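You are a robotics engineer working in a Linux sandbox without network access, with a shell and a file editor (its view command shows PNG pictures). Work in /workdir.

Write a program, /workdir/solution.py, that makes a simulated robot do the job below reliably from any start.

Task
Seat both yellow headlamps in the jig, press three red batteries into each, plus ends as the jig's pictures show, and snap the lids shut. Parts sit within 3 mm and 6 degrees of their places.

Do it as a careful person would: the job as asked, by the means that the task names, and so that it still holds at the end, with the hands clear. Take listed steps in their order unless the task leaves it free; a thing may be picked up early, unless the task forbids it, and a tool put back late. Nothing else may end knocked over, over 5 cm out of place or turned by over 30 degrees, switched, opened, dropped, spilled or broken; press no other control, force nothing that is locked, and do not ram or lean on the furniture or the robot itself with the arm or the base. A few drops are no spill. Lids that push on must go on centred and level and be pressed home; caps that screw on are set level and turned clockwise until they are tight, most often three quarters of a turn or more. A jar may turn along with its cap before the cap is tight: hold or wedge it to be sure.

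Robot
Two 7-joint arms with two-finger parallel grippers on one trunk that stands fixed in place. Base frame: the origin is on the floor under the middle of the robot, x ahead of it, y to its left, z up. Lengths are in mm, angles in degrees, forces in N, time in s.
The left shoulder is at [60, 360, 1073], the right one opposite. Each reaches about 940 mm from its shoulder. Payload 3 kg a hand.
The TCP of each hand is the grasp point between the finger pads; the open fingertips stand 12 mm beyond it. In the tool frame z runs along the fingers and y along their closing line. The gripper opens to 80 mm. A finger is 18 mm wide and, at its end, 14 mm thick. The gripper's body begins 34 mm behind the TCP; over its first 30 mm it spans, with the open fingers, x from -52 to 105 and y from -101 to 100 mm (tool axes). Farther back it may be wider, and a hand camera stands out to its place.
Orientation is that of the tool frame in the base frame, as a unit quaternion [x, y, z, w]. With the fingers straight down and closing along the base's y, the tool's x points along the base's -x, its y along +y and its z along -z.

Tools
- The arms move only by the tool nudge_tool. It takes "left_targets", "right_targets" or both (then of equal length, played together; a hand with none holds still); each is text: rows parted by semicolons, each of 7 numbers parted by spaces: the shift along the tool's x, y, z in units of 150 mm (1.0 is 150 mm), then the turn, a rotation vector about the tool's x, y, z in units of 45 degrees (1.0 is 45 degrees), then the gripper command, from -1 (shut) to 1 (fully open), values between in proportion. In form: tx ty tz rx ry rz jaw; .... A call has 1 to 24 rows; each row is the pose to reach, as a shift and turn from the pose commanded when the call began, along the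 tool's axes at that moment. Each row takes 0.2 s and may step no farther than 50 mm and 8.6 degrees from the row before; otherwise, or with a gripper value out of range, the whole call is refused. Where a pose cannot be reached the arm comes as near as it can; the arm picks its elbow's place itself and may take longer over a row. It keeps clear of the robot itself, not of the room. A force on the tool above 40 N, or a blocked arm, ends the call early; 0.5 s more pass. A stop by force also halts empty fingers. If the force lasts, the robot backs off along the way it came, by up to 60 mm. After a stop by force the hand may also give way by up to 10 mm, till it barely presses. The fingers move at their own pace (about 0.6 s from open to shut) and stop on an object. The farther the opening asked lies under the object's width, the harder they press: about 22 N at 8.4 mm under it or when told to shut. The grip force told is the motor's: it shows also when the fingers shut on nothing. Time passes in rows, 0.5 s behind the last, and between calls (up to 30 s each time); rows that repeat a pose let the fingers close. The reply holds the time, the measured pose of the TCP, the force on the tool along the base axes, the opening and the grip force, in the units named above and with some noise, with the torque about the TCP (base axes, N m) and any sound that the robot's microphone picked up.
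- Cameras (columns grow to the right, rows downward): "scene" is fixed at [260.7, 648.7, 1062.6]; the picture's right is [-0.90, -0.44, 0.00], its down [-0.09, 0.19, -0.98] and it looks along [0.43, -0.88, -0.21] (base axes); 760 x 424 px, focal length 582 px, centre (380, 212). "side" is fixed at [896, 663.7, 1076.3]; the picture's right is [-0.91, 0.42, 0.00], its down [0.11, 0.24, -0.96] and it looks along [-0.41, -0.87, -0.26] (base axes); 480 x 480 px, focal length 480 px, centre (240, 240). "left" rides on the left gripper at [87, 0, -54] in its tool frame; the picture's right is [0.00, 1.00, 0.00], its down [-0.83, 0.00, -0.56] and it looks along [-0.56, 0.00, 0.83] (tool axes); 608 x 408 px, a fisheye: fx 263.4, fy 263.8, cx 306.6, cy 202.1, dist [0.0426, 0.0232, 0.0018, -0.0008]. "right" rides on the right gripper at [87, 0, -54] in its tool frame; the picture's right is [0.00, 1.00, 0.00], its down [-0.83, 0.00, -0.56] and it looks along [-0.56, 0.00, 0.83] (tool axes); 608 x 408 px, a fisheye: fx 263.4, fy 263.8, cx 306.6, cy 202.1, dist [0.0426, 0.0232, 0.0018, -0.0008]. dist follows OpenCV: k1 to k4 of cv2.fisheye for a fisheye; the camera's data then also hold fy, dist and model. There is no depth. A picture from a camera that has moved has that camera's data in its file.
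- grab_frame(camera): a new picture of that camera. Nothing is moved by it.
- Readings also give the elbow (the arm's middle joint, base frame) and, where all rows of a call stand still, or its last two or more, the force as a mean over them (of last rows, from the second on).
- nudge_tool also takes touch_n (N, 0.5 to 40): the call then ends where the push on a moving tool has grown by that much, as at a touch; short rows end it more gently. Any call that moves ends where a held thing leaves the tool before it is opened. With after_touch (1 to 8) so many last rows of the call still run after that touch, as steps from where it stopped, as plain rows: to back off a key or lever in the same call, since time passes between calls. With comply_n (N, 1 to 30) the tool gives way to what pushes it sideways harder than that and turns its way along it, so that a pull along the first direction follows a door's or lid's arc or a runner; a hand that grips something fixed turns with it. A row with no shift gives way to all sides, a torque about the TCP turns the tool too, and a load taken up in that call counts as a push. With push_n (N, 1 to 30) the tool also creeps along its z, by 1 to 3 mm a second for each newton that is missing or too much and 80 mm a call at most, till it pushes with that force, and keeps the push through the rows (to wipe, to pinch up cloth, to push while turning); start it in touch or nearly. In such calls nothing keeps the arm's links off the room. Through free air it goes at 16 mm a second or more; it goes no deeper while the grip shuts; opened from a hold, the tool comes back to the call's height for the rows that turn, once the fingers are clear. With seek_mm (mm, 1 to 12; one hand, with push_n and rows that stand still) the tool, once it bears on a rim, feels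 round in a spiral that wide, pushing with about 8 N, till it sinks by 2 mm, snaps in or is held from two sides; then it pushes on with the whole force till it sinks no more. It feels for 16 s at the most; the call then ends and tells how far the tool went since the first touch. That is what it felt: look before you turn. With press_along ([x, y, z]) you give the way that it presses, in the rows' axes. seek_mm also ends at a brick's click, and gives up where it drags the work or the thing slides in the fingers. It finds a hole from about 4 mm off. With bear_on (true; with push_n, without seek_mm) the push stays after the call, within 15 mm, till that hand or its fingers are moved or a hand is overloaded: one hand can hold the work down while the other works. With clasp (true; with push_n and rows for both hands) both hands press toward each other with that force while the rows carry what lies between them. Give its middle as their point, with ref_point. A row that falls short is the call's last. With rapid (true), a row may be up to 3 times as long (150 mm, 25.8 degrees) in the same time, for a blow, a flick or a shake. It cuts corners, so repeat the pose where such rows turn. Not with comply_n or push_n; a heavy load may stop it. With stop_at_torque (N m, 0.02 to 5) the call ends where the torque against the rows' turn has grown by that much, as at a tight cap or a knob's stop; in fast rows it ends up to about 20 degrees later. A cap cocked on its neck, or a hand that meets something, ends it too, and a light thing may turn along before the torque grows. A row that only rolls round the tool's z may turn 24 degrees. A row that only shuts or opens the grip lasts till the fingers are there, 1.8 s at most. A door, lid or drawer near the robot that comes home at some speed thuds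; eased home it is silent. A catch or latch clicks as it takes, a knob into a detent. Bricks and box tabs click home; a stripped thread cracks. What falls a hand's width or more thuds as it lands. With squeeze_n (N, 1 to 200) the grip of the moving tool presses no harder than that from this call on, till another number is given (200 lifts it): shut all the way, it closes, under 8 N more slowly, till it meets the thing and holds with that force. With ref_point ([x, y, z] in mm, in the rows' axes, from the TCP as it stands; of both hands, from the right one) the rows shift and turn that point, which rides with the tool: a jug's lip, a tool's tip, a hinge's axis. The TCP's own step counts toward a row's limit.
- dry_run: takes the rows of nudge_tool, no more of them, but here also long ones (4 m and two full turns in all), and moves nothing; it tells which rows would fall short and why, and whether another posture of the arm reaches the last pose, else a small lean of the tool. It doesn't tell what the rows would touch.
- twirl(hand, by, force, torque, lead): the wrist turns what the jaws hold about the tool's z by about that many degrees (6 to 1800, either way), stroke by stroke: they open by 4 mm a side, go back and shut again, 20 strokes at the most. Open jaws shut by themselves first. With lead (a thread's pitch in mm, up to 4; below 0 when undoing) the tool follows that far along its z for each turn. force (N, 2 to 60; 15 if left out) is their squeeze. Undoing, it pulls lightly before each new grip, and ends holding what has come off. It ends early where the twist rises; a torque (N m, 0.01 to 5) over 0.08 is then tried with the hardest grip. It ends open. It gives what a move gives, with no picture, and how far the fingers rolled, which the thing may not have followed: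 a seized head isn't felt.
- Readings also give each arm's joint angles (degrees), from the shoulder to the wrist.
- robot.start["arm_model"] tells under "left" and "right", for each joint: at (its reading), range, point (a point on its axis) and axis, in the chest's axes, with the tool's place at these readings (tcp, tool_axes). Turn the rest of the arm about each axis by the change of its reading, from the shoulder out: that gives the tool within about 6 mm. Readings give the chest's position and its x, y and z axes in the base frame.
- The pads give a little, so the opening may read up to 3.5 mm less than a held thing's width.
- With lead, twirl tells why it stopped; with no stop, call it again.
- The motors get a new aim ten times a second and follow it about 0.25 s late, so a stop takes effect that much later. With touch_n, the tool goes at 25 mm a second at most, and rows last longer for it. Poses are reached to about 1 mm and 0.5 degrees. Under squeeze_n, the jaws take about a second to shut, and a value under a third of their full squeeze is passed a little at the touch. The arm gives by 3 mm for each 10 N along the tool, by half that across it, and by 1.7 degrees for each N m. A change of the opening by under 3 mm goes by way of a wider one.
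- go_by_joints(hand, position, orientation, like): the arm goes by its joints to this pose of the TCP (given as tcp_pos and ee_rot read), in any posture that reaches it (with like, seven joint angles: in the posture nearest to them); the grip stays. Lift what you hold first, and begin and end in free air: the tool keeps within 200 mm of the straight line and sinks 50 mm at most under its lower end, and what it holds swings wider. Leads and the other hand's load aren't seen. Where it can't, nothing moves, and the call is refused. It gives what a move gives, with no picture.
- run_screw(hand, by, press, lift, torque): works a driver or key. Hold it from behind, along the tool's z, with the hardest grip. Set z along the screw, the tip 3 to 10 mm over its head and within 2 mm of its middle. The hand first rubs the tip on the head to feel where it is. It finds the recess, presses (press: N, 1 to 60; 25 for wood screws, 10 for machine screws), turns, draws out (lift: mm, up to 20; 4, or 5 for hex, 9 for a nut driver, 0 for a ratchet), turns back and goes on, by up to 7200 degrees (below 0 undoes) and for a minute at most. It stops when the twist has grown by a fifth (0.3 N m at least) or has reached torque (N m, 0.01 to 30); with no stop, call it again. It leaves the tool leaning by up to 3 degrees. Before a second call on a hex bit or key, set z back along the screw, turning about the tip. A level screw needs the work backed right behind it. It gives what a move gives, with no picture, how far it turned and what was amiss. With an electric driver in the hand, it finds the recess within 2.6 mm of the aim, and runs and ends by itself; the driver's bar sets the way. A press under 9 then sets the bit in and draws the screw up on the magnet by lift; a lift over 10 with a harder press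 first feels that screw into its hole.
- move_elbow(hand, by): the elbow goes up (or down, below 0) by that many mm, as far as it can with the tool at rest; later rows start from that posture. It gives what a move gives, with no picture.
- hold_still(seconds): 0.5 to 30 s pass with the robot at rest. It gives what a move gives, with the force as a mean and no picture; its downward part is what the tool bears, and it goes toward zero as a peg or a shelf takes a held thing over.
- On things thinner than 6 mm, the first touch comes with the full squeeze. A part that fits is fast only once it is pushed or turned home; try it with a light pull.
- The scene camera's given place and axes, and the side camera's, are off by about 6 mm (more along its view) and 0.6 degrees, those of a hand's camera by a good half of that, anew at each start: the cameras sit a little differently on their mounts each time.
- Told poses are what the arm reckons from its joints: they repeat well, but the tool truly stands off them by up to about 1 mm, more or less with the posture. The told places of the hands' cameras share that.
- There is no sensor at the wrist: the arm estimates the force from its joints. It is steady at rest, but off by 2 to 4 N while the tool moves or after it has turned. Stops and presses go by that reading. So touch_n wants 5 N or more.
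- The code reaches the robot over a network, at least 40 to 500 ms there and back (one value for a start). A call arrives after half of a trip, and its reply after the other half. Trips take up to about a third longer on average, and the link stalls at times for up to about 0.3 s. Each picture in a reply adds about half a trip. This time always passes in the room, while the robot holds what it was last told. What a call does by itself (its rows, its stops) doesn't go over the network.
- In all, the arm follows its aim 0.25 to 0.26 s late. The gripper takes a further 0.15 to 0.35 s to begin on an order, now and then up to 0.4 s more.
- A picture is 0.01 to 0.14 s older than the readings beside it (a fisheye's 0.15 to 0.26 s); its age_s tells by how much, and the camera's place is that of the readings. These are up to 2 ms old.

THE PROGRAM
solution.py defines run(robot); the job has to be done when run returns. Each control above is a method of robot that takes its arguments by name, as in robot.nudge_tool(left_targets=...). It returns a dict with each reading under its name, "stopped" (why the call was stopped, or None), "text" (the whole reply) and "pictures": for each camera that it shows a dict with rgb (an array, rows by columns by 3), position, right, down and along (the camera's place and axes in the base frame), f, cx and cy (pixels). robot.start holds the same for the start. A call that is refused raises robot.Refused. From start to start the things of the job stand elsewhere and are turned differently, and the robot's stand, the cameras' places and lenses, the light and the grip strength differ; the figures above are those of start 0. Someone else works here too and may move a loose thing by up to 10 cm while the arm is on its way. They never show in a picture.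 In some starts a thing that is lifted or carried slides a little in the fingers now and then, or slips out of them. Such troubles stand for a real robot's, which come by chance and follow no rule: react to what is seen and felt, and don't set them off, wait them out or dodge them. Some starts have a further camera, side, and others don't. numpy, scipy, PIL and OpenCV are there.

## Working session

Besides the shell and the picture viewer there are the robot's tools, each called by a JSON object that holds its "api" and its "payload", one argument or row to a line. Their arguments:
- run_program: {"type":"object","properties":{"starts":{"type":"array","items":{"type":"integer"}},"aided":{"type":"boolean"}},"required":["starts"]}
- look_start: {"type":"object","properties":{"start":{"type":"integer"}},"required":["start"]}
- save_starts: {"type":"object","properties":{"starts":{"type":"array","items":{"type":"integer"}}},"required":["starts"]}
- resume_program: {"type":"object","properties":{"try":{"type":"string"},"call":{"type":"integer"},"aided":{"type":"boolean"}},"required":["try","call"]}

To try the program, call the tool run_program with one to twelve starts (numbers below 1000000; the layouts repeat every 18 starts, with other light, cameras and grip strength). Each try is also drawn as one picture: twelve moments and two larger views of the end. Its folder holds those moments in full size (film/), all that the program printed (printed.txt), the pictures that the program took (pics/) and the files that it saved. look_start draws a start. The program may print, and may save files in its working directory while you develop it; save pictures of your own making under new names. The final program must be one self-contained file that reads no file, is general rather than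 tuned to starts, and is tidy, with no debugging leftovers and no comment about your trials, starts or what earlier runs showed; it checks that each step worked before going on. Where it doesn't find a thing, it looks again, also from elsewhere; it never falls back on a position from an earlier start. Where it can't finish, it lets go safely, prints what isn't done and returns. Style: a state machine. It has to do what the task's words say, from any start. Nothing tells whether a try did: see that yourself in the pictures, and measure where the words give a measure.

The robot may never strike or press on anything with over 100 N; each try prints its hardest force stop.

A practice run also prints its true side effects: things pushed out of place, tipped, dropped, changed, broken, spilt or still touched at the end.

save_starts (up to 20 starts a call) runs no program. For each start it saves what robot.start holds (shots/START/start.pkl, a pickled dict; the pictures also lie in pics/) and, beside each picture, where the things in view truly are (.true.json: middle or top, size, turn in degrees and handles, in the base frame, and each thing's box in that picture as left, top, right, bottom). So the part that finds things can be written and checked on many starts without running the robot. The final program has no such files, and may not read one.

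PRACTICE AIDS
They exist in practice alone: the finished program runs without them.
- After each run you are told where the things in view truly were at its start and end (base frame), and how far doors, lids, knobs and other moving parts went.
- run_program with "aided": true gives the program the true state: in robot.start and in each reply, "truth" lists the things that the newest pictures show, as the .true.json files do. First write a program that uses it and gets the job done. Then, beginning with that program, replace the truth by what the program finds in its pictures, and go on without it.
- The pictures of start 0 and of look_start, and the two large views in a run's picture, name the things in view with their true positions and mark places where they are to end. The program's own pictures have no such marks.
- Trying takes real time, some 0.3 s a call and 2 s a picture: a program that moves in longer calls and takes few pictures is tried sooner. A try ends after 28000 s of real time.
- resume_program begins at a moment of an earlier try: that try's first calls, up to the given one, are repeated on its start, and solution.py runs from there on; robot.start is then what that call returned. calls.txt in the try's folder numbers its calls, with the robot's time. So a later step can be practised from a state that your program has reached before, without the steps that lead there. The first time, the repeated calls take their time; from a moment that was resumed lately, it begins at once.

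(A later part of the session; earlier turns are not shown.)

```bash
cd /workdir && cat src/b_vision.py | head -c 29500
```

```text
# ---------------------------------------------------------------------------- vision

LIGHT, BLUE, RED, YELLOW = range(4)
CHANNELS = np.array([[1 / 3, 1 / 3, 1 / 3], [0, 0, 1], [1, -2, 1], [-0.3, 1.3, -1]], np.float32)
CAMERA_MOUNT = Pose((86.7, 0, -53.1), np.array([[0, -0.82713, -0.56201], [1, 0, 0], [0, -0.56201, 0.82713]]))


class View:
    """A hand camera's picture as linear colour channels, with the camera's pose and a mask."""

    def __init__(self, picture, tcp, mount_error, blinds):
        u, _, vt = np.linalg.svd(np.array([picture[k] for k in ("right", "down", "along")], float).T)
        self.tool = Pose(tcp, u @ vt @ CAMERA_MOUNT.R.T)
        self.camera = self.tool @ CAMERA_MOUNT.shifted(mount_error)
        self.focal = np.array([picture["f"], picture["fy"]])
        self.centre = np.array([picture["cx"], picture["cy"]])
        self.distortion = np.r_[picture["dist"][::-1], 1.0]
        rgb = cv2.GaussianBlur(picture["rgb"].astype(np.float32), (0, 0), 0.7)
        rows, columns = np.indices(rgb.shape[:2])
        radius = np.hypot(columns - self.centre[0], rows - self.centre[1])
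        self.mask = ((radius < 1.1 * self.focal[0]) & (rows < self.centre[1] + 0.55 * self.focal[1])).astype(np.uint8)
        self.mask[:2] = 0
        self.layers = rgb @ CHANNELS.T / np.percentile(rgb.mean(2)[self.mask > 0], 75)
        self.mask = self.masked(carried(self.tool, blinds)) if len(blinds) else self.mask

    def pixels(self, points):
        q = (points - self.camera.p) @ self.camera.R
        off_axis = np.hypot(q[..., 0], q[..., 1]) + 1e-9
        angle = np.arctan2(off_axis, q[..., 2])
        scale = angle * np.polyval(self.distortion, angle ** 2) / off_axis
        return q[..., :2] * scale[..., None] * self.focal + self.centre

    def rays(self, pixels):
        q = (pixels - self.centre) / self.focal
        radius = angle = np.linalg.norm(q, axis=-1, keepdims=True)
        for _ in range(8):
            angle = radius / np.polyval(self.distortion, angle ** 2)
        return np.concatenate([unit(q) * np.sin(angle), np.cos(angle)], axis=-1) @ self.camera.R.T

    def masked(self, boxes):
        """The mask without what these boxes cover."""
        mask = self.mask.copy()
        for row in boxes:
            hull = cv2.convexHull(np.rint(self.pixels(box_points(row))).astype(np.int32))
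            cv2.fillConvexPoly(mask, hull, 0)
            cv2.polylines(mask, [hull], True, 0, 3)
        return mask

    def without(self, boxes):
        view = object.__new__(View)
        view.__dict__.update(self.__dict__, mask=self.masked(boxes))
        return view

    def sample(self, pixels):
        """All channels at a table of pixels, and whether each pixel can be seen."""
        where = pixels.astype(np.float32)
        return (cv2.remap(self.layers, where, None, cv2.INTER_LINEAR, borderMode=cv2.BORDER_REPLICATE),
                cv2.remap(self.mask, where, None, cv2.INTER_NEAREST) > 0)

    def shows(self, point):
        around = point + np.array([[8 * X, -8 * X, 8 * Y, -8 * Y]])
        return self.sample(self.pixels(around))[1].all()

    def patch(self, frame, xs, ys):
        """The same on a grid in the xy plane of a frame."""
        grid = np.stack(np.meshgrid(xs, ys, [0.0], indexing="ij"), axis=-1)[:, :, 0]
        return self.sample(self.pixels(frame @ grid))


def edge(a, b, rise, channel, count):
    """Points from a to b on an edge across which a channel grows in the direction `rise`."""
    a, b = np.array(a, float), np.array(b, float)
    return [np.r_[a + (b - a) * (k + 0.5) / count, rise, unit(b - a), channel] for k in range(count)]


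def long_edge(x, rise, channel):
    """An edge along a lamp's length."""
    return edge((x, -24, -0.3), (x, 24, -0.3), rise * X, channel, 10)


def end_edges(middle, y, channel):
    """The edges at both ends of a lamp or of its lid, rising outward."""
    return [row for side in (-1, 1)
            for row in edge((middle - 12, side * y, 0), (middle + 12, side * y, 0), side * Y, channel, 7)]


class Outline:
    """An edge model.  That of a round thing turns about its x to face the camera."""

    def __init__(self, rows, round_thing=False):
        rows = np.array(rows)
        self.points, self.rises, self.tangents = rows[:, :3], rows[:, 3:6], rows[:, 6:9]
        self.channels, self.round_thing = rows[:, 9].astype(int), round_thing

    def place(self, view, p, R, offsets=0.0):
        """Pixels of the points plus offsets, for one pose or a batch."""
        if self.round_thing:
            across = unit(np.cross(view.camera.p - p, R[..., 0]))
            R = np.stack([R[..., 0], across, np.cross(R[..., 0], across)], axis=-1)
        return view.pixels((self.points + offsets) @ np.swapaxes(R, -1, -2) + p[..., None, :])

    def contrast(self, views, p, R, span):
        """For a batch of poses, the share of the edges that rise as they should within +-span."""
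        total, index = 0.0, np.arange(len(self.points))
        for view in views:
            (high, seen_high), (low, seen_low) = (view.sample(self.place(view, p, R, side * span * self.rises))
                                                  for side in (1, -1))
            rise = (high - low)[:, index, self.channels]
            total = total + (np.tanh(rise / 0.3) * seen_high * seen_low).mean(1)
        return total / len(views)

    def search(self, views, starts, spread, spans, count=300):
        """The best pose near the starts, by resampling round the leaders in ever finer steps."""
        random = np.random.default_rng(0)
        p, R = np.array([s.p for s in starts]), np.array([s.R for s in starts])
        for step, span in enumerate(spans):
            leaders = np.argsort(-self.contrast(views, p, R, span))[:max(3, 24 - 4 * step)]
            parents = leaders[np.arange(count) % len(leaders)]
            noise = random.normal(size=(count, 6)) * spread * 0.72 ** step
            noise[:len(leaders)] = 0
            p, R = p[parents] + np.einsum("nij,nj->ni", R[parents], noise[:, :3]), R[parents] @ turn(noise[:, 3:])
        scores = self.contrast(views, p, R, spans[-1])
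        return Pose(p[scores.argmax()], R[scores.argmax()]), scores.max()

    def scan(self, view, p, R, radius):
        """Slide each of a batch of poses over the picture by up to `radius` mm: the best places and their scores."""
        pixels = self.place(view, p, R)
        along, up = (self.place(view, p, R, 0.1 * way) - pixels for way in (self.tangents, self.rises))
        normals = along[..., ::-1] * (1, -1)
        normals *= np.sign((normals * up).sum(-1, keepdims=True))
        bins = np.rint(np.arctan2(normals[..., 1], normals[..., 0]) * 8 / np.pi).astype(int) % 16
        distances = np.linalg.norm(p - view.camera.p, axis=1, keepdims=True)
        reach = int(radius * view.focal[0] / distances.mean())
        corner = np.floor(pixels.min((0, 1))) - reach
        pixels = np.rint(pixels - corner - reach).astype(int)
        columns, rows = map(np.arange, pixels.max((0, 1)) + 2 * reach + 1)
        values, seen = view.sample(np.stack(np.meshgrid(columns, rows), axis=-1) + corner)
        down, right = np.gradient(values, axis=(0, 1))
        slopes = np.array([cv2.dilate(right * math.cos(a) + down * math.sin(a), np.ones((3, 3)))
                           for a in np.arange(16) * np.pi / 8])
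        responses = np.moveaxis(np.tanh(np.maximum(slopes, 0) / 0.05) * seen[..., None], 3, 1).copy()
        windows = sliding_window_view(responses, (2 * reach + 1,) * 2, axis=(2, 3))[..., ::2, ::2]
        maps = np.array([windows[b, self.channels, at[:, 1], at[:, 0]].mean(0) for b, at in zip(bins, pixels)])
        best = np.array(np.unravel_index(maps.reshape(len(maps), -1).argmax(1), maps.shape[1:]))
        return view.camera.p + distances * view.rays(view.pixels(p) + 2 * best.T[:, ::-1] - reach), maps.max((1, 2))

    def edges(self, view, pose, reach):
        """Where each edge lies within `reach` pixels of the model: pixels, normals, found, seen."""
        pixels = self.place(view, pose.p, pose.R)
        normals = unit(self.place(view, pose.p, pose.R, 0.1 * self.tangents) - pixels)[:, ::-1] * (1, -1)
        normals *= np.sign(((self.place(view, pose.p, pose.R, 0.1 * self.rises) - pixels) * normals).sum(1))[:, None]
        steps, index = np.arange(-reach - 0.75, reach + 0.8, 0.25), np.arange(len(pixels))
        values, seen = view.sample(pixels[:, None] + steps[:, None] * normals[:, None])
        values = values[index, :, self.channels]
        slope, steps = values[:, 6:] - values[:, :-6], steps[3:-3]
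        peak, height = slope.argmax(1), slope.max(1, keepdims=True)
        weights = np.maximum(slope - 0.7 * height, 0) * (np.abs(steps - steps[peak][:, None]) < 2.1) + 1e-9
        offsets = weights @ steps / weights.sum(1)
        found = seen.all(1) & (peak > 0) & (peak < len(steps) - 1) & (height[:, 0] > 0.04)
        return pixels + offsets[:, None] * normals, normals, found, seen.all(1)

    def refine(self, views, start, spread, prior=None, reaches=(3, 2.5, 2)):
        """Fit the pose to the edges, held toward `prior` by `spread` (shift and turn, in its own axes)."""
        prior, spread, pose = prior or start, np.maximum(spread, 1e-3), start
        state = np.r_[prior.inverse() @ start.p, turn_vector(prior.R.T @ start.R)] / spread

        def moved(x):
            return prior @ Pose((x * spread)[:3], turn((x * spread)[3:]))

        def misses(x, measured):
            at = moved(x)
            return [((self.place(view, at.p, at.R) - pixels) * normals).sum(1)[found]
                    for view, (pixels, normals, found, _) in zip(views, measured)]

        def residuals(x, measured):
            errors = np.concatenate(misses(x, measured)) / 0.5
            return np.r_[np.sign(errors) * np.sqrt(np.log1p(errors ** 2)), x]

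        for reach in reaches:
            measured = [self.edges(view, pose, reach) for view in views]
            state = least_squares(residuals, state, args=(measured,), max_nfev=12).x
            pose = moved(state)
        support = [(np.abs(miss) < 1).sum() / max(seen.sum(), len(seen) / 2)
                   for miss, (_, _, _, seen) in zip(misses(state, measured), measured)]
        return pose, np.array(support)

    def track(self, view, expected, spread):
        """The pose near an expected one, and the share of its edges that the view shows there.
        Glare can feign edges, so a fit that lies far off has to be clearly the better one."""
        def merit(fit):
            return fit[1][0] - 0.01 * norm((expected.inverse() @ fit[0].p) / np.maximum(spread[:3], 0.1)) ** 2

        found, _ = self.search([view], [expected], spread, (2, 2, 1.5, 1.2, 1, 1), count=400)
        pose, support = max((self.refine([view], start, spread, expected) for start in (found, expected)), key=merit)
        return pose, support[0]


def finger_outline(opening):
    """The borders of the dark finger pads, in the tool frame."""
    rows = []
    for side in (-1, 1):
        y = [side * (opening / 2 + offset) for offset in (1, 8, 9.25, 8.4)]
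        rows += edge((9, y[2], -4), (9, y[2], 8), side * Y, LIGHT, 12)
        rows += edge((6.5, y[0], 11.4), (6.5, y[1], 11.4), Z, LIGHT, 8)
        rows += edge((-6, y[3], -5.8), (7, y[3], -5.8), -Z, LIGHT, 8)
        rows += edge((-8.3, y[0], -5.8), (-8.3, y[1] - side, -5.8), -Z, LIGHT, 6)
    return Outline(rows)


def jig_outline(polarity=None):
    """The red bars of the jig's pictures; their ends too once the polarity is known."""
    rows = []
    for pocket, slot in itertools.product((0, 1), (0, 1, 2)):
        x, y = PICTURE_X + (slot - 1) * PICTURE_PITCH, (2 * pocket - 1) * POCKET_Y
        for side in (-1, 1):
            rows += edge((x + side * 4.49, y - 11, PICTURE_Z), (x + side * 4.49, y + 11, PICTURE_Z), -side * X, RED, 4)
            if polarity:
                end = y + side * (12.53 if side == polarity[pocket, slot] else 16.62)
                rows += edge((x - 3, end, PICTURE_Z), (x + 3, end, PICTURE_Z), -side * Y, RED, 3)
    return Outline(rows)


def battery_outline():
    """Sides and end rings of the red sleeve, and the step from it to the white and the black cap."""
    rows, r = [], BATTERY_RADIUS
    for side, end in ((-1, -15.75), (1, 14.25)):
        rows += edge((-14.5, side * r, 0), (13, side * r, 0), -side * Y, RED, 10)
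        for angle in np.radians([-45, -22, 0, 22, 45]):
            point = np.array([end, r * math.sin(angle), r * math.cos(angle)])
            along = np.array([0, math.cos(angle), -math.sin(angle)])
            rows += edge(point - along, point + along, -side * X, RED, 1)
            rows += edge(point - along, point + along, X, LIGHT, 1)
    return Outline(rows, round_thing=True)


RIM_EDGES = (long_edge(-18.2, -1, BLUE) + long_edge(-20.8, -1, YELLOW) + long_edge(18.2, 1, BLUE)
             + end_edges(0, 30.2, BLUE) + end_edges(0, 32.5, YELLOW)
             + [row for side in (-1, 1) for row in edge((21.7, side * 13, 0), (21.7, side * 25, 0), -X, BLUE, 4)])
LID_EDGES = long_edge(59.6, 1, BLUE) + end_edges(41.3, 30.6, BLUE) + end_edges(41.3, 32.5, YELLOW)
BAY_EDGES = [row for x in (-6, 6) for side in (-1, 1)
             for row in edge((x - 2.5, side * 23.3, -1.6), (x + 2.5, side * 23.3, -1.6), side * Y, LIGHT, 3)]
RIM, OPEN_LAMP = Outline(RIM_EDGES + BAY_EDGES), Outline(RIM_EDGES + BAY_EDGES + LID_EDGES)
BATTERY = battery_outline()
LEAFLET = Outline(edge((0, -200, 0), (0, 200, 0), X, BLUE, 30)
                  + [row for y in (-LEAFLET_WIDTH / 2, LEAFLET_WIDTH / 2)
                     for row in edge((2, y, 3.5), (60, y, 104), -np.sign(y) * Y, BLUE, 10)])


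def measure_mount(picture, tcp, opening):
    """How far the camera sits off its told place, from where it sees its own fingers."""
    view = View(picture, tcp, np.zeros(3), [])
    outline = finger_outline(opening)
    starts = [view.tool @ Pose(shift) for shift in itertools.product(np.arange(-12, 13, 3.0), repeat=3)]
    pose, _ = outline.search([view], starts, np.r_[2, 2, 2, 0, 0, 0], (2, 2, 1.5, 1, 1, 0.7))
    pose, support = outline.refine([view], pose, np.r_[10, 10, 10, 0, 0, 0])
    return -(view.tool.inverse() @ pose.p), support[0]


def peaks(values, floor, spacing):
    """Rows and columns of the local maxima above a floor, the highest first."""
    values = values.astype(np.float32)
    spots = np.argwhere((values >= cv2.dilate(values, np.ones((spacing, spacing)))) & (values > floor))
    return spots[np.argsort(-values[tuple(spots.T)])]


def find_jig(view, expected=None):
    """The jig's pose or None, from pairs of red spots a pocket pitch apart."""
    spots = peaks(cv2.GaussianBlur(view.layers[..., RED] * view.mask, (0, 0), 4), 0.12, 11)[:25]
    rays = [ray / -ray[2] for ray in view.rays(spots[:, ::-1].astype(float)) if ray[2] < -0.3]
    bars, guesses, fits = jig_outline(), [], []
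    for a, b in itertools.permutations(rays, 2):
        distance, across = 2 * POCKET_Y / norm(b - a), unit(b - a)
        middle = view.camera.p + distance * (a + b) / 2
        if across[1] > 0.5 and 100 < distance < 500 and (not expected or abs(middle[2] - expected.p[2]) < 15):
            guesses.append(Pose(middle, upright(np.cross(across, Z))) @ Pose((-PICTURE_X, 0, 0)))
    guesses.sort(key=lambda guess: -bars.contrast([view], guess.p[None], guess.R[None], 2.0)[0])
    for guess in guesses[:6] + [expected] * bool(expected):
        starts = [guess @ Pose(rows * PICTURE_PITCH * X) for rows in (-1, 0, 1)]
        fits.append(bars.search([view], starts, np.r_[3, 4, 5, 0, 0, 2], (2, 2, 2, 1.5, 1.5, 1.2, 1.2), count=600))
    if not fits:
        return None
    pose, _ = max(fits, key=lambda fit: fit[1])
    pose, support = jig_outline(read_polarity([(view, pose)])).refine([view], pose, np.r_[10, 10, 10, 0, 0, 5])
    return pose if support[0] > 0.6 else None


def read_polarity(sightings):
    """For each (pocket, slot), the sign of the jig's y toward which the picture's white plus end lies.
    Each sighting is a view with the jig's pose in it."""
    polarity, ends = {}, np.array([15, 17, 19, 21.0])
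    for pocket, slot in itertools.product((0, 1), (0, 1, 2)):
        row = Pose((PICTURE_X + (slot - 1) * PICTURE_PITCH, (2 * pocket - 1) * POCKET_Y, 0))
        patches = [view.patch(jig @ row, np.arange(-3, 4.0), np.r_[-ends, ends]) for view, jig in sightings]
        lighter = sum((values[..., LIGHT] * np.repeat([-1, 1], 4)).sum() for values, seen in patches if seen.all())
        polarity[pocket, slot] = 1 if lighter > 0 else -1
    return polarity


def find_leaflet(views, table):
    """The leaflet behind the jig, from its bright lower edge and sides; `table` is the jig's foot."""
    starts = [table @ level((x, y, LEAFLET_EDGE), yaw) for x in range(106, 230, 8)
              for y in range(-160, 161, 10) for yaw in range(-12, 13, 3)]
    pose, _ = LEAFLET.search(views, starts, np.r_[4, 6, 0, 0, 0, 1.5], (7, 6, 5, 4, 3, 2, 2))
    pose, support = LEAFLET.refine(views, pose, np.r_[5, 5, 0, 0, 0, 2])
    return pose if support.max() > 0.5 else None


class Bench:
    """The surroundings: the table, the kit board, the jig with the pockets that hold a lamp, and the leaflet."""

    def __init__(self, jig):
        self.jig, self.leaflet, self.occupied = jig, None, set()
        self.table = jig.shifted(-JIG_HEIGHT * Z)

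    def over_lamp(self, point):
        """Whether a point lies over a seated lamp or its open lid."""
        return any(np.all(np.abs((self.pocket(index).inverse() @ point)[:2] - (HINGE_X, 0)) < (41, 33))
                   for index in self.occupied)

    def floor(self, point):
        """The height of the surface under a point."""
        if self.over_lamp(point):
            return self.jig.p[2] + LAMP_HEIGHT
        if np.all(np.abs((self.jig.inverse() @ point)[:2] - (-1.2, 0)) < (52, 100)):
            return self.jig.p[2]
        on_board = np.all(np.abs((self.table.inverse() @ point)[:2] - (7, -20)) < (105, 250))
        return self.table.p[2] + BOARD_HEIGHT * on_board

    def under_lids(self, point, border=0.0):
        """Whether the open lids of seated lamps would hem in a point."""
        x, y, z = self.jig.inverse() @ point
        return (x > 30 - border or z > 0) and abs(y) < 150 + border

    def holds(self, point):
        """Whether a point lies in the working area of the table."""
        x, y, _ = self.table.inverse() @ point
        return -200 < x < 330 and abs(y) < 560

    def meet(self, origin, ray, lift):
        """Where a ray comes down to `lift` over the surface."""
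        for rise in (JIG_HEIGHT + LAMP_HEIGHT, JIG_HEIGHT, BOARD_HEIGHT, 0):
            height = self.table.p[2] + rise
            point = origin + ray * (height + lift - origin[2]) / min(ray[2], -1e-3)
            if self.floor(point) > height - 3:
                break
        return point

    def printed_matter(self):
        """Boxes round the printed batteries, which must not be taken for real ones."""
        sheet = leaflet_sheet(self.leaflet)
        return ([box((-50, -14), (y - 20, y + 20), (0, 0), self.jig) for y in (-POCKET_Y, POCKET_Y)]
                + [box((0, 0), (y, y + 50), (z, z + 70), sheet)
                   for y in range(-200, 200, 50) for z in range(12, 290, 70)])

    def pocket(self, index):
        """The pose of a lamp seated in a pocket."""
        return self.jig @ Pose((POCKET_X, (2 * index - 1) * POCKET_Y, LAMP_HEIGHT))

    def boxes(self):
        """Table, board, jig, the battery cradles on the board, the pocket rims and the leaflet."""
        rows = [box((-230, 600), (-900, 900), (-40, 0), self.table),
                box((-98, 112), (-270, 230), (-5, BOARD_HEIGHT), self.table),
                box((-53, 51), (-100, 100), (-20, 0), self.jig)]
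        rows += [box((x - 9, x + 9), (y - 3, y + 3), (5, BOARD_HEIGHT + 11.5), self.table)
                 for x in (-53, 7.5, 67.5) for y in (-236, -206, -164, -134)]
        rows += [box((POCKET_X - 25, POCKET_X + 25), (y - 35, y + 35), (0, 5), self.jig) for y in (-POCKET_Y, POCKET_Y)]
        if self.leaflet:
            half = LEAFLET_WIDTH / 2
            rows += [box((0, 10), (-half, half), (-10, LEAFLET_LENGTH + 10), leaflet_sheet(self.leaflet)),
                     box((60, 200), (-half, half), (0, 120), self.leaflet)]
        return np.array(rows)


def plus_ahead(view, battery):
    """How much lighter the cap at a battery's +x is than the other, from -1 to 1; the plus cap is the white one."""
    axis = battery.R[:, 0]
    across = unit(np.cross(view.camera.p - battery.p, axis))
    front = Pose(battery.p, np.stack([axis, across, np.cross(axis, across)], axis=1))
    caps = np.array([16.5, 17.5, 18.5, 19.5])
    values, seen = view.patch(front @ Pose(4.8 * Z), np.r_[-caps, caps], np.arange(-2.5, 3))
    minus, plus = (np.median(values[end, :, LIGHT]) if seen[end].mean() > 0.5 else 0.4
                   for end in (slice(0, 4), slice(4, 8)))
    return (plus - minus) / (plus + minus + 0.1)


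def find_batteries(view, bench, farthest):
    """Every battery that a view shows within a distance of the camera."""
    view, found = view.without(bench.printed_matter()), []
    colour = view.layers[..., RED] / (view.layers[..., LIGHT] + 0.15) * view.mask
    for spot in peaks(cv2.GaussianBlur(colour, (0, 0), 2.5), 0.28, 9):
        point = bench.meet(view.camera.p, view.rays(spot[::-1].astype(float)), BATTERY_RADIUS)
        if norm(point - view.camera.p) > farthest or not bench.holds(point):
            continue
        if any(np.all(np.abs(other.inverse() @ point) < (22, 7, 20)) for other in found):
            continue
        starts = [level(point, yaw) @ Pose((shift, side, 0))
                  for yaw in range(0, 360, 10) for shift in (-12, -6, 0, 6, 12) for side in (-2.5, 0, 2.5)]
        pose, score = BATTERY.search([view], starts, np.r_[2, 2, 0, 0, 0, 5], (2.5, 2, 2, 1.5, 1.5), count=150)
        if score < 0.3:
            continue
        sight = unit(pose.p - view.camera.p)
        pose = Pose(bench.meet(view.camera.p, sight, BATTERY_RADIUS), pose.R)
        pose, support = BATTERY.refine([view], pose, np.r_[5, 5, 1.5, 0, 4, 10])
        if support[0] > 0.55 and all(norm(np.cross(sight, other.p - view.camera.p)) > 6 for other in found):
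            found.append(Pose(pose.p, upright(pose.R[:, 0])))
    return found


def fit_lamp(view, point, radius=35.0):
    """The open lamp whose hinge is near a point, level or propped on an edge, and the share of its edges found."""
    tilts = [0 * X] + [turn(heading * Z) @ (tilt * X)
                       for tilt, step in ((11, 60), (22, 30)) for heading in range(0, 360, step)]
    R = np.array([turn(tilt) @ turn(yaw * Z) for tilt in tilts for yaw in range(0, 360, 6)])
    p, scores = OPEN_LAMP.scan(view, point - HINGE_X * R[:, :, 0], R, radius)
    fits = []
    for index in np.argsort(-scores)[:12]:
        pose = Pose(p[index], R[index])
        if ribbing(view, pose) < 0:
            pose = pose @ level((2 * HINGE_X, 0, 0), 180)
        fits.append(OPEN_LAMP.refine([view], pose, np.r_[8, 8, 8, 10, 10, 10], reaches=(3, 2.5, 2, 2)))
    pose, support = max(fits, key=lambda fit: fit[1][0] + ribbing(view, fit[0]) / 2 + fit[0].R[2, 2])
    return pose, support[0]


def ribbing(view, lamp):
    """How much more detail the ribbed battery bay shows than the smooth lid, from -1 to 1."""
    detail = []
    for part in (lamp, lamp @ Pose(2 * HINGE_X * X)):
        values, seen = view.patch(part, np.arange(-13, 14.0), np.arange(-26, 27.0))
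        light = np.sqrt(np.maximum(values[..., LIGHT], 0))
        detail.append((np.abs(light - cv2.GaussianBlur(light, (0, 0), 3)) * seen).sum())
    return (detail[0] - detail[1]) / (sum(detail) + 1e-9)


def find_lamps(view, bench, farthest):
    """Every open lamp that a view shows within a distance of the camera, starting from dark patches."""
    plane = Pose(view.camera.p * (1, 1, 0) + bench.jig.p[2] * Z)
    view, steps, found = view.without(bench.printed_matter()), np.arange(-farthest, farthest, 3.0), []
    values, seen = view.patch(plane, steps, steps)
    dark = cv2.GaussianBlur(((values[..., LIGHT] < 0.5) & seen).astype(np.float32), (0, 0), 6)
    for spot in peaks(dark, 0.3, 15):
        point = bench.meet(view.camera.p, unit(plane @ np.r_[steps[spot], 0] - view.camera.p), LAMP_HEIGHT)
        if norm(point - view.camera.p) > farthest or not bench.holds(point):
            continue
        if all(norm(other @ (HINGE_X, 0, 0) - point) > 45 for other in found):
            pose, support = fit_lamp(view, point)
            convincing = support > 0.35 and support + ribbing(view, pose) > 1.05
            if convincing and all(norm(pose.p - other.p) > 30 for other in found):
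                found.append(pose)
    return found


def triangulate(outline, views, pose):
    """Fit a thing to two views; it was found in the last one, whose line of sight leaves its height in doubt."""
    sight = unit(pose.p - views[-1].camera.p)
    starts = [pose.shifted(depth * sight) @ Pose(R=turn(tilt * Y))
              for depth in np.arange(-14, 14.1, 2) for tilt in range(-24, 25, 6)]
    pose, _ = outline.search(views, starts, np.r_[1, 1, 1.5, 2, 3, 2], (2, 2, 1.5, 1.2, 1.2))
    return outline.refine(views, pose, np.r_[4, 4, 4, 6 * (not outline.round_thing), 6, 6])


def lid_angle(view, lamp):
    """How far a lid stands open: the angle at which a drawing, yellow outside and dark inside, fits best."""
    light = view.layers[..., LIGHT]
    yellow = np.tanh((view.layers[..., YELLOW] / (light + 0.1) - 0.22) / 0.1)
    fits = np.stack([0 * light, yellow, np.minimum(np.tanh((0.6 - light) / 0.1), -yellow) / 2]) * view.mask
    section = np.array([(i * x, j * y, 0) for x, y in ((20.7, 25), (18.5, 30.5), (13, 33))
                        for i in (-1, 1) for j in (-1, 1)])

    def score(angle):
        drawing = np.zeros(light.shape, np.uint8)
        for shell, depth in ((lamp, LAMP_HEIGHT - 5), (lamp @ lid_frame(angle) @ Pose(HINGE_X * X), LID_HEIGHT - 1)):
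            inside_shows = bool((shell.inverse() @ view.camera.p)[2] > 0)
            faces = [np.vstack([section, section - depth * Z])] + [section] * inside_shows
            for colour, points in enumerate(faces, 1):
                hull = cv2.convexHull(np.rint(view.pixels(shell @ points)).astype(np.int32))
                cv2.fillConvexPoly(drawing, hull, colour)
        return sum(fits[colour][drawing == colour].sum() for colour in (1, 2))

    return float(max(range(0, 181, 2), key=score))
```

```bash
cd /workdir && sed -n 335,365p src/e_job.py; cat devhook.py; cat lampstat.py; ls runs | tail -8; ls runs/035*/ | head -30
```

```text
        return self.planner(ignore=thing).staged(thing, picks, targets, keep_free)

    def look(self):
        """See the chosen thing and its neighbours from above, and plan the step."""
        thing, mark = self.thing, self.thing.middle()
        draft = self.plan(thing)
        hand, near = (draft.hand, draft.start()) if draft else (self.handy(mark), None)
        sight = turn(137 * thing.setbacks * Z) @ (0.35 * bool(thing.setbacks), 0, -1)
        self.last_view = self.look_at(hand, mark, 200 if thing.kind == "lamp" else 160, sight, near)
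        thing.seen_from = math.inf
        if self.places("lamp"):
            self.notice(self.last_view, "lamp", 330)
        self.notice(self.last_view, "battery", 300)
        if thing not in self.loose or thing.seen_from == math.inf:
            print(f"A {thing.kind} is no longer where it was seen.")
            self.loose = [other for other in self.loose if other is not thing]
            return State.CHOOSE
        if norm((thing.middle() - mark)[:2]) > 20:
            return State.LOOK
        self.settle(thing, [self.last_view])
        self.step = self.plan(thing)
        if not self.step:
            raise Setback(f"no arm can get at the {thing.kind}")
        return State.AIM

    def settle(self, thing, views):
        """A thing that seems to lie flat is fitted again at the height of the surface under it."""
        pose = thing.pose
        height, tilt = self.bench.floor(pose.p) + thing.rest_height(), angle_between(pose.R[:, 2], Z)
        if tilt < 12 and pose.p[2] < height + min(2.5, 4 - tilt / 4) and not self.bench.over_lamp(pose.p):
            flat = level(np.r_[pose.p[:2], height], pose.yaw())
import pickle,time,numpy as np
np.set_printoptions(precision=1,suppress=True,linewidth=200)
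def install(G):
    Arm,Job,State,Outline=G['Arm'],G['Job'],G['State'],G['Outline']; norm=G['norm']; tv=G['turn_vector']
    log=open('log.txt','w'); ctx=dict(n=0,state='',job=None,truth=[],calls=0)
    def say(*a): print(*a,file=log,flush=True)
    def picture(self):
        r=self.robot.grab_frame(camera=self.name); ctx['n']+=1; ctx['calls']+=1; ctx['truth']=r.get('truth') or []
        d=dict(r['pictures'][self.name]); d.update(tcp=self.tool.p,R=self.tool.R,w=self.width,truth=ctx['truth'],mount=self.mount_error,hand=self.name,state=ctx['state'])
        j=ctx['job']
        for t in ctx['truth']:
            if t['name'] in('lithium battery','winter headlamp','lamp jig') and t['centre'][2]<(772 if j and j.bench else 999):
                c=np.array(t['centre']); old=ctx.setdefault(t['name'],[])
                if all(norm(c-o)>4 for o in old):
                    if ctx['n']>2 and not (j.step and getattr(j.step,'target',None) and norm(j.step.target.p-c)<15) and all(norm(x.pose.p[:2]-c[:2])>6 for x in j.loose): say('     MOVED',t['name'],c)
                    old.append(c)
        if j and j.bench: d.update(jig=(j.bench.jig.p,j.bench.jig.R),leaf=j.bench.leaflet and (j.bench.leaflet.p,j.bench.leaflet.R),seats={k:(s.pose.p,s.pose.R,s.lid) for k,s in j.seats.items()})
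        pickle.dump(d,open('v%03d.pkl'%ctx['n'],'wb')); say('     pic v%03d'%ctx['n'])
        return r['pictures'][self.name]
    Arm.picture=picture
    oread=Arm.read
    def read(self,reply):
        oread(self,reply)
        if ctx['job']:
            ctx['calls']+=1
            ex=[l for l in reply['text'].split('\n') if l.startswith('heard') or 'reach' in l]
            lean,yaw,_=self.reach.split(self.tool)
            say('     #%d t=%.0f %s'%(ctx['calls'],reply['t'],self.name[0]),self.tool.p,'yaw %.0f lean %.0f'%(yaw,norm(lean)),'f',self.force,'w',self.width,'e%.0f'%reply[self.name+'_elbow'][1],(reply['stopped'] or '')[:90],ex or '')
    Arm.read=read
    otrack=Outline.track
    def track(self,view,expected,spread):
        pose,sup=otrack(self,view,expected,spread); D=expected.inverse()@pose
        name=[k for k in('RIM','OPEN_LAMP','BATTERY') if G[k] is self] or ['JIG']
        say('     track',name[0],pose.p,'d',D.p,tv(D.R),'sup %.2f'%sup,tr({'RIM':'winter headlamp','OPEN_LAMP':'winter headlamp','BATTERY':'lithium battery','JIG':'lamp jig'}[name[0]],pose.p)); return pose,sup
    Outline.track=track
    def tr(name,p):
        c=[t for t in ctx['truth'] if t['name']==name]
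        if not c: return ''
        t=min(c,key=lambda t:norm(np.array(t['centre'])-p)); return 'TRUE %s y%s t%s'%(t['centre'],t.get('yaw'),t.get('tilt'))
    otri=G['triangulate']
    def tri(o,v,p):
        q,s=otri(o,v,p); say('     tri',p.p,'->',q.p,'yaw %.0f tilt %.0f'%(q.yaw(),G['angle_between'](q.R[:,2],G['Z'])),s.round(2)*100,tr('lithium battery' if o.round_thing else 'winter headlamp',q.p)); return q,s
    G['triangulate']=tri
    olid=G['lid_angle']
    def lid(v,l):
        a=olid(v,l); say('     lid',a,[(t['centre'],t['now']) for t in ctx['truth'] if t['name']=='winter headlamp lid']); return a
    G['lid_angle']=lid
    opa=G['plus_ahead']
    def pa(v,b):
        a=opa(v,b); say('     plus %.2f'%a); return a
    G['plus_ahead']=pa
    oplan=Job.plan
    def plan(self,th):
        pickle.dump(dict(jig=(self.bench.jig.p,self.bench.jig.R),leaf=(self.bench.leaflet.p,self.bench.leaflet.R),pol=self.polarity,hand=self.arm.name,k=self.loose.index(th),
            loose=[(t.kind,t.pose.p,t.pose.R,t.setbacks) for t in self.loose],seats={k:(s.pose.p,s.pose.R,s.lid,s.laid) for k,s in self.seats.items()}),open('plan%03d.pkl'%ctx['n'],'wb'))
        t0=time.process_time(); s=oplan(self,th)
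        if s is None: say('     plan NONE')
        elif isinstance(s,G['Tow']): say('     plan tow',s.hand,s.stroke,'%.1fs'%(time.process_time()-t0))
        else: say('     plan',s.hand,s.grip.style,'open %.0f'%s.grip.opening,s.place or s.target.p,'cost %.1f'%s.cost,'%.1fs'%(time.process_time()-t0))
        return s
    Job.plan=plan
    import sys,types,copy,os
    m=types.ModuleType('sol'); sys.modules['sol']=m
    for k in('Pose','Bench','Thing','Seat'): G[k].__module__='sol'; setattr(m,k,G[k])
    def save(j):
        d={k:v for k,v in j.__dict__.items() if k not in('robot','arms','arm','last_view','step','thing')}
        d['_arms']={n:(a.jaw,a.mount_error) for n,a in j.arms.items()}; d['_arm']=j.arm.name; d['_n']=ctx['n']
        pickle.dump(d,open('job%03d.pkl'%ctx['calls'],'wb'))
    if G.get('RESUME'):
        run_,call=G['RESUME']; oinit=Job.__init__
        def init(self,robot):
            st=run_.split('start')[1]; robot.start.setdefault('arm_model',pickle.load(open('/workdir/shots/%d/start.pkl'%(int(st)%18),'rb'))['arm_model']); oinit(self,robot)
        def locate(self):
            d=pickle.load(open('/workdir/runs/%s/job%03d.pkl'%(run_,call),'rb')); ctx['calls']=call; ctx['n']=d.pop('_n')
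            for n,(jaw,me) in d.pop('_arms').items(): self.arms[n].jaw,self.arms[n].mount_error=jaw,me
            self.arm=self.arms[d.pop('_arm')]; self.__dict__.update(d); return State.CHOOSE
        Job.__init__,Job.locate=init,locate
    G['say']=say
    def wrap(name):
        f=getattr(Job,name)
        def g(self):
            ctx['job']=self; ctx['state']=name
            if name=='choose': save(self)
            if name=='choose': say('choose@%d'%ctx['calls'],[(t.kind[0],*t.pose.p.round().astype(int).tolist(),t.setbacks) for t in self.loose])
            else: say(name, self.thing.pose.p if name=='look' else '')
            try: return f(self)
            except Exception as e:
                say('  !!',repr(e)); raise
        setattr(Job,name,g)
    for s in State: wrap(s.value)
from off import *
import glob
from multiprocessing import Pool
def job(f):
    d,v,b=loadv(f)
    if b is None or not b.leaflet or d['state'] not in('look','search','locate') or len(d['seats'])==2 or not d['truth']: return None
    b.occupied=set(d['seats'])
    out=[]
    for p in find_lamps(v,b,330 if d['state']=='look' else 450):
        s=OPEN_LAMP.refine([v],p,np.r_[8,8,8,10,10,10],reaches=(2,))[1][0]
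        out.append((p.p,p.R,s,ribbing(v,p)))
    T=[t for t in d['truth'] if t['name']=='winter headlamp']
    return f,v.camera.p,d['jig'],d['seats'],out,T
if __name__=='__main__':
    fs=[f for r in('023','024','029','035') for f in sorted(glob.glob('runs/%s_*/v*.pkl'%r))]
    with Pool(2) as P: R=[r for r in P.map(job,fs,8) if r]
    pickle.dump(R,open('tmp/lampstat.pkl','wb')); print(len(R))
033_start13008
034_start19998
034_start21907
034_start23456
034_start27203
034_start39668
034_start41579
035_start39668
calls.txt
film
film.png
job012.pkl
job026.pkl
job044.pkl
job093.pkl
job095.pkl
job097.pkl
job113.pkl
job115.pkl
job119.pkl
job121.pkl
job123.pkl
job125.pkl
job129.pkl
job131.pkl
job133.pkl
job149.pkl
job164.pkl
job166.pkl
job170.pkl
job172.pkl
job187.pkl
job189.pkl
job193.pkl
job195.pkl
job210.pkl
job224.pkl
job226.pkl
```

```bash
cd /workdir && cp -r src src_v4 && cat seatstat.py && grep -n -A12 "^seat_lamp" runs/035_start39668/log.txt | grep -E "seat_lamp|track|!!" | cut -c1-220; grep -n "!!" runs/035_start39668/log.txt; cat runs/034_start39668/printed.txt
```

```text
import re,glob,numpy as np,sys
np.set_printoptions(precision=2,suppress=True,linewidth=200)
num=lambda s:np.array(re.findall(r'-?\d+\.?\d*',s),float)
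rows=[]
for r in sorted(glob.glob('/workdir/runs/%s_*/log.txt'%sys.argv[1])):
    L=[l for l in open(r).read().split('\n') if 'pic v' not in l]
    for i,l in enumerate(L):
        if l.startswith('seat_lamp') and 'track JIG' in L[i-1] and 'OPEN_LAMP' in L[i-2] and 'TRUE' in L[i-2]:
            o=num(L[i-2]); j=num(L[i-1])
            z=[re.search(r'\[([^\]]*)\] yaw (\S+) lean (\S+)',x) for x in L[i+1:i+3]]
            if not all(z): continue
            a,b=[np.array(m.group(1).split(),float) for m in z]
            end=[num(x[x.index('TRUE'):]) for x in L[i+1:i+14] if 'track RIM' in x and 'TRUE' in x]
            yaw,lean=abs(float(z[0].group(2))),float(z[0].group(3))
            e=o[:3]-o[10:13]-(0,0,10.5)
            aim=j[0]+17.3-e[0]
            print(r.split('/')[3][:13].ljust(13),'%4.0f %2.0f'%(yaw,lean),'d',o[3:6],'tilt %.1f'%o[7],'err',e,'jig %.1f'%(j[0]%50),'sup %.2f'%j[9],'aim %.1f'%(aim%50),'touch %.1f'%(b[2]-a[2]+12),'end',end[0][0]%50 if end else '')
            rows.append((yaw,lean,*e,aim%50,b[2]-a[2]+12,*o[3:6],j[0]%50))
a=np.array(rows)
for m in ((a[:,0]<90)&(a[:,1]<6),(a[:,0]<90)&(a[:,1]>=6),a[:,0]>90): print(m.sum(),a[m].mean(0),a[m].std(0))
60:seat_lamp 
67-     track JIG [766.7  71.1 766.1] d [-1.5  0.8  0. ] [0.  0.  0.1] sup 1.00 TRUE [768.0, 70.0, 762.0] y-90.0 t0
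68-     track OPEN_LAMP [784.4 120.  788.5] d [ 1.  -1.1  1.4] [ 2.9 -1.5  0.4] sup 0.64 TRUE [785.0, 120.0, 777.0] y90.0 t0
69-     track RIM [784.7 120.4 787.3] d [ 1.3 -0.7  0.3] [ 0.1 -0.  -0.1] sup 0.62 TRUE [785.0, 120.0, 777.0] y90.0 t0
91:seat_lamp 
114:seat_lamp 
170:seat_lamp 
177-     track JIG [767.   69.6 766.1] d [ 0.3 -1.   0. ] [ 0.   0.  -0.1] sup 1.00 TRUE [767.0, 70.0, 762.0] y-90.0 t0
178-     track OPEN_LAMP [783.6  19.6 790.3] d [0.2 0.1 3.2] [-0.3 -1.3 -0.2] sup 0.51 TRUE [784.0, 20.0, 777.0] y90.0 t0
179-  !! Setback('the headlamp does not sit in its pocket')
261:seat_lamp 
268-     track JIG [767.2  69.7 766.1] d [ 0.2 -0.7 -0. ] [-0.  -0.  -0.3] sup 1.00 TRUE [767.0, 70.0, 762.0] y-90.0 t0
269-     track OPEN_LAMP [784.5  20.1 789.9] d [1.  0.6 2.8] [-1.  -1.2  0.4] sup 0.52 TRUE [784.0, 20.0, 777.0] y90.0 t0
270-     track RIM [784.   20.  787.4] d [0.4 0.5 0.3] [-0.   0.1  0.5] sup 0.50 TRUE [784.0, 20.0, 777.0] y90.0 t0
106:  !! Setback('the lamp stops 4 mm too high')
129:  !! Setback('the lamp stops 5 mm too high')
179:  !! Setback('the headlamp does not sit in its pocket')
196:  !! Setback('the lamp is not where it was a moment ago')
226:  !! Setback('the lamp is not where it was a moment ago')
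A battery is moved to a handier spot.
A headlamp is seated.
Setback in SEAT_LAMP: the lamp stops 5 mm too high
Setback in SEAT_LAMP: the lamp stops 5 mm too high
A lamp is moved to a handier spot.
Setback in SEAT_LAMP: the headlamp does not sit in its pocket
Setback in SEAT_LAMP: the headlamp does not sit in its pocket
A lamp is no longer where it was seen.
Setback in SEAT_LAMP: the headlamp does not sit in its pocket
Setback in LOOK: no arm can get at the lamp
A lamp is no longer where it was seen.
Setback in LOOK: no arm can get at the lamp
A lamp is no longer where it was seen.
Setback in AIM: the lamp is not where it was a moment ago
Setback in LOOK: no arm can get at the lamp
Setback in INSPECT: the left camera cannot be brought to its mark
Setback in INSPECT: the left camera cannot be brought to its mark
Setback in INSPECT: the left camera cannot be brought to its mark
Setback in INSPECT: the left camera cannot be brought to its mark
Setback in INSPECT: the left camera cannot be brought to its mark
Setback in INSPECT: the left camera cannot be brought to its mark
Setback in INSPECT: the left camera cannot be brought to its mark
Setback in INSPECT: the left camera cannot be brought to its mark
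Setback in INSPECT: the left camera cannot be brought to its mark
Setback in INSPECT: the left camera cannot be brought to its mark
Setback in INSPECT: the left camera cannot be brought to its mark
Setback in INSPECT: the left camera cannot be brought to its mark
Setback in INSPECT: the left camera cannot be brought to its mark
Setback in INSPECT: the left camera cannot be brought to its mark
Setback in INSPECT: the left camera cannot be brought to its mark
Setback in INSPECT: the left camera cannot be brought to its mark
Setback in INSPECT: the left camera cannot be brought to its mark
Setback in INSPECT: the left camera cannot be brought to its mark
Setback in INSPECT: the left camera cannot be brought to its mark
Setback in INSPECT: the left camera cannot be brought to its mark
Setback in INSPECT: the left camera cannot be brought to its mark
Setback in INSPECT: the left camera cannot be brought to its mark
Not done: no headlamp is seated, loaded and shut in the right pocket; the left headlamp has only 0 of its 3 batteries and is open
```

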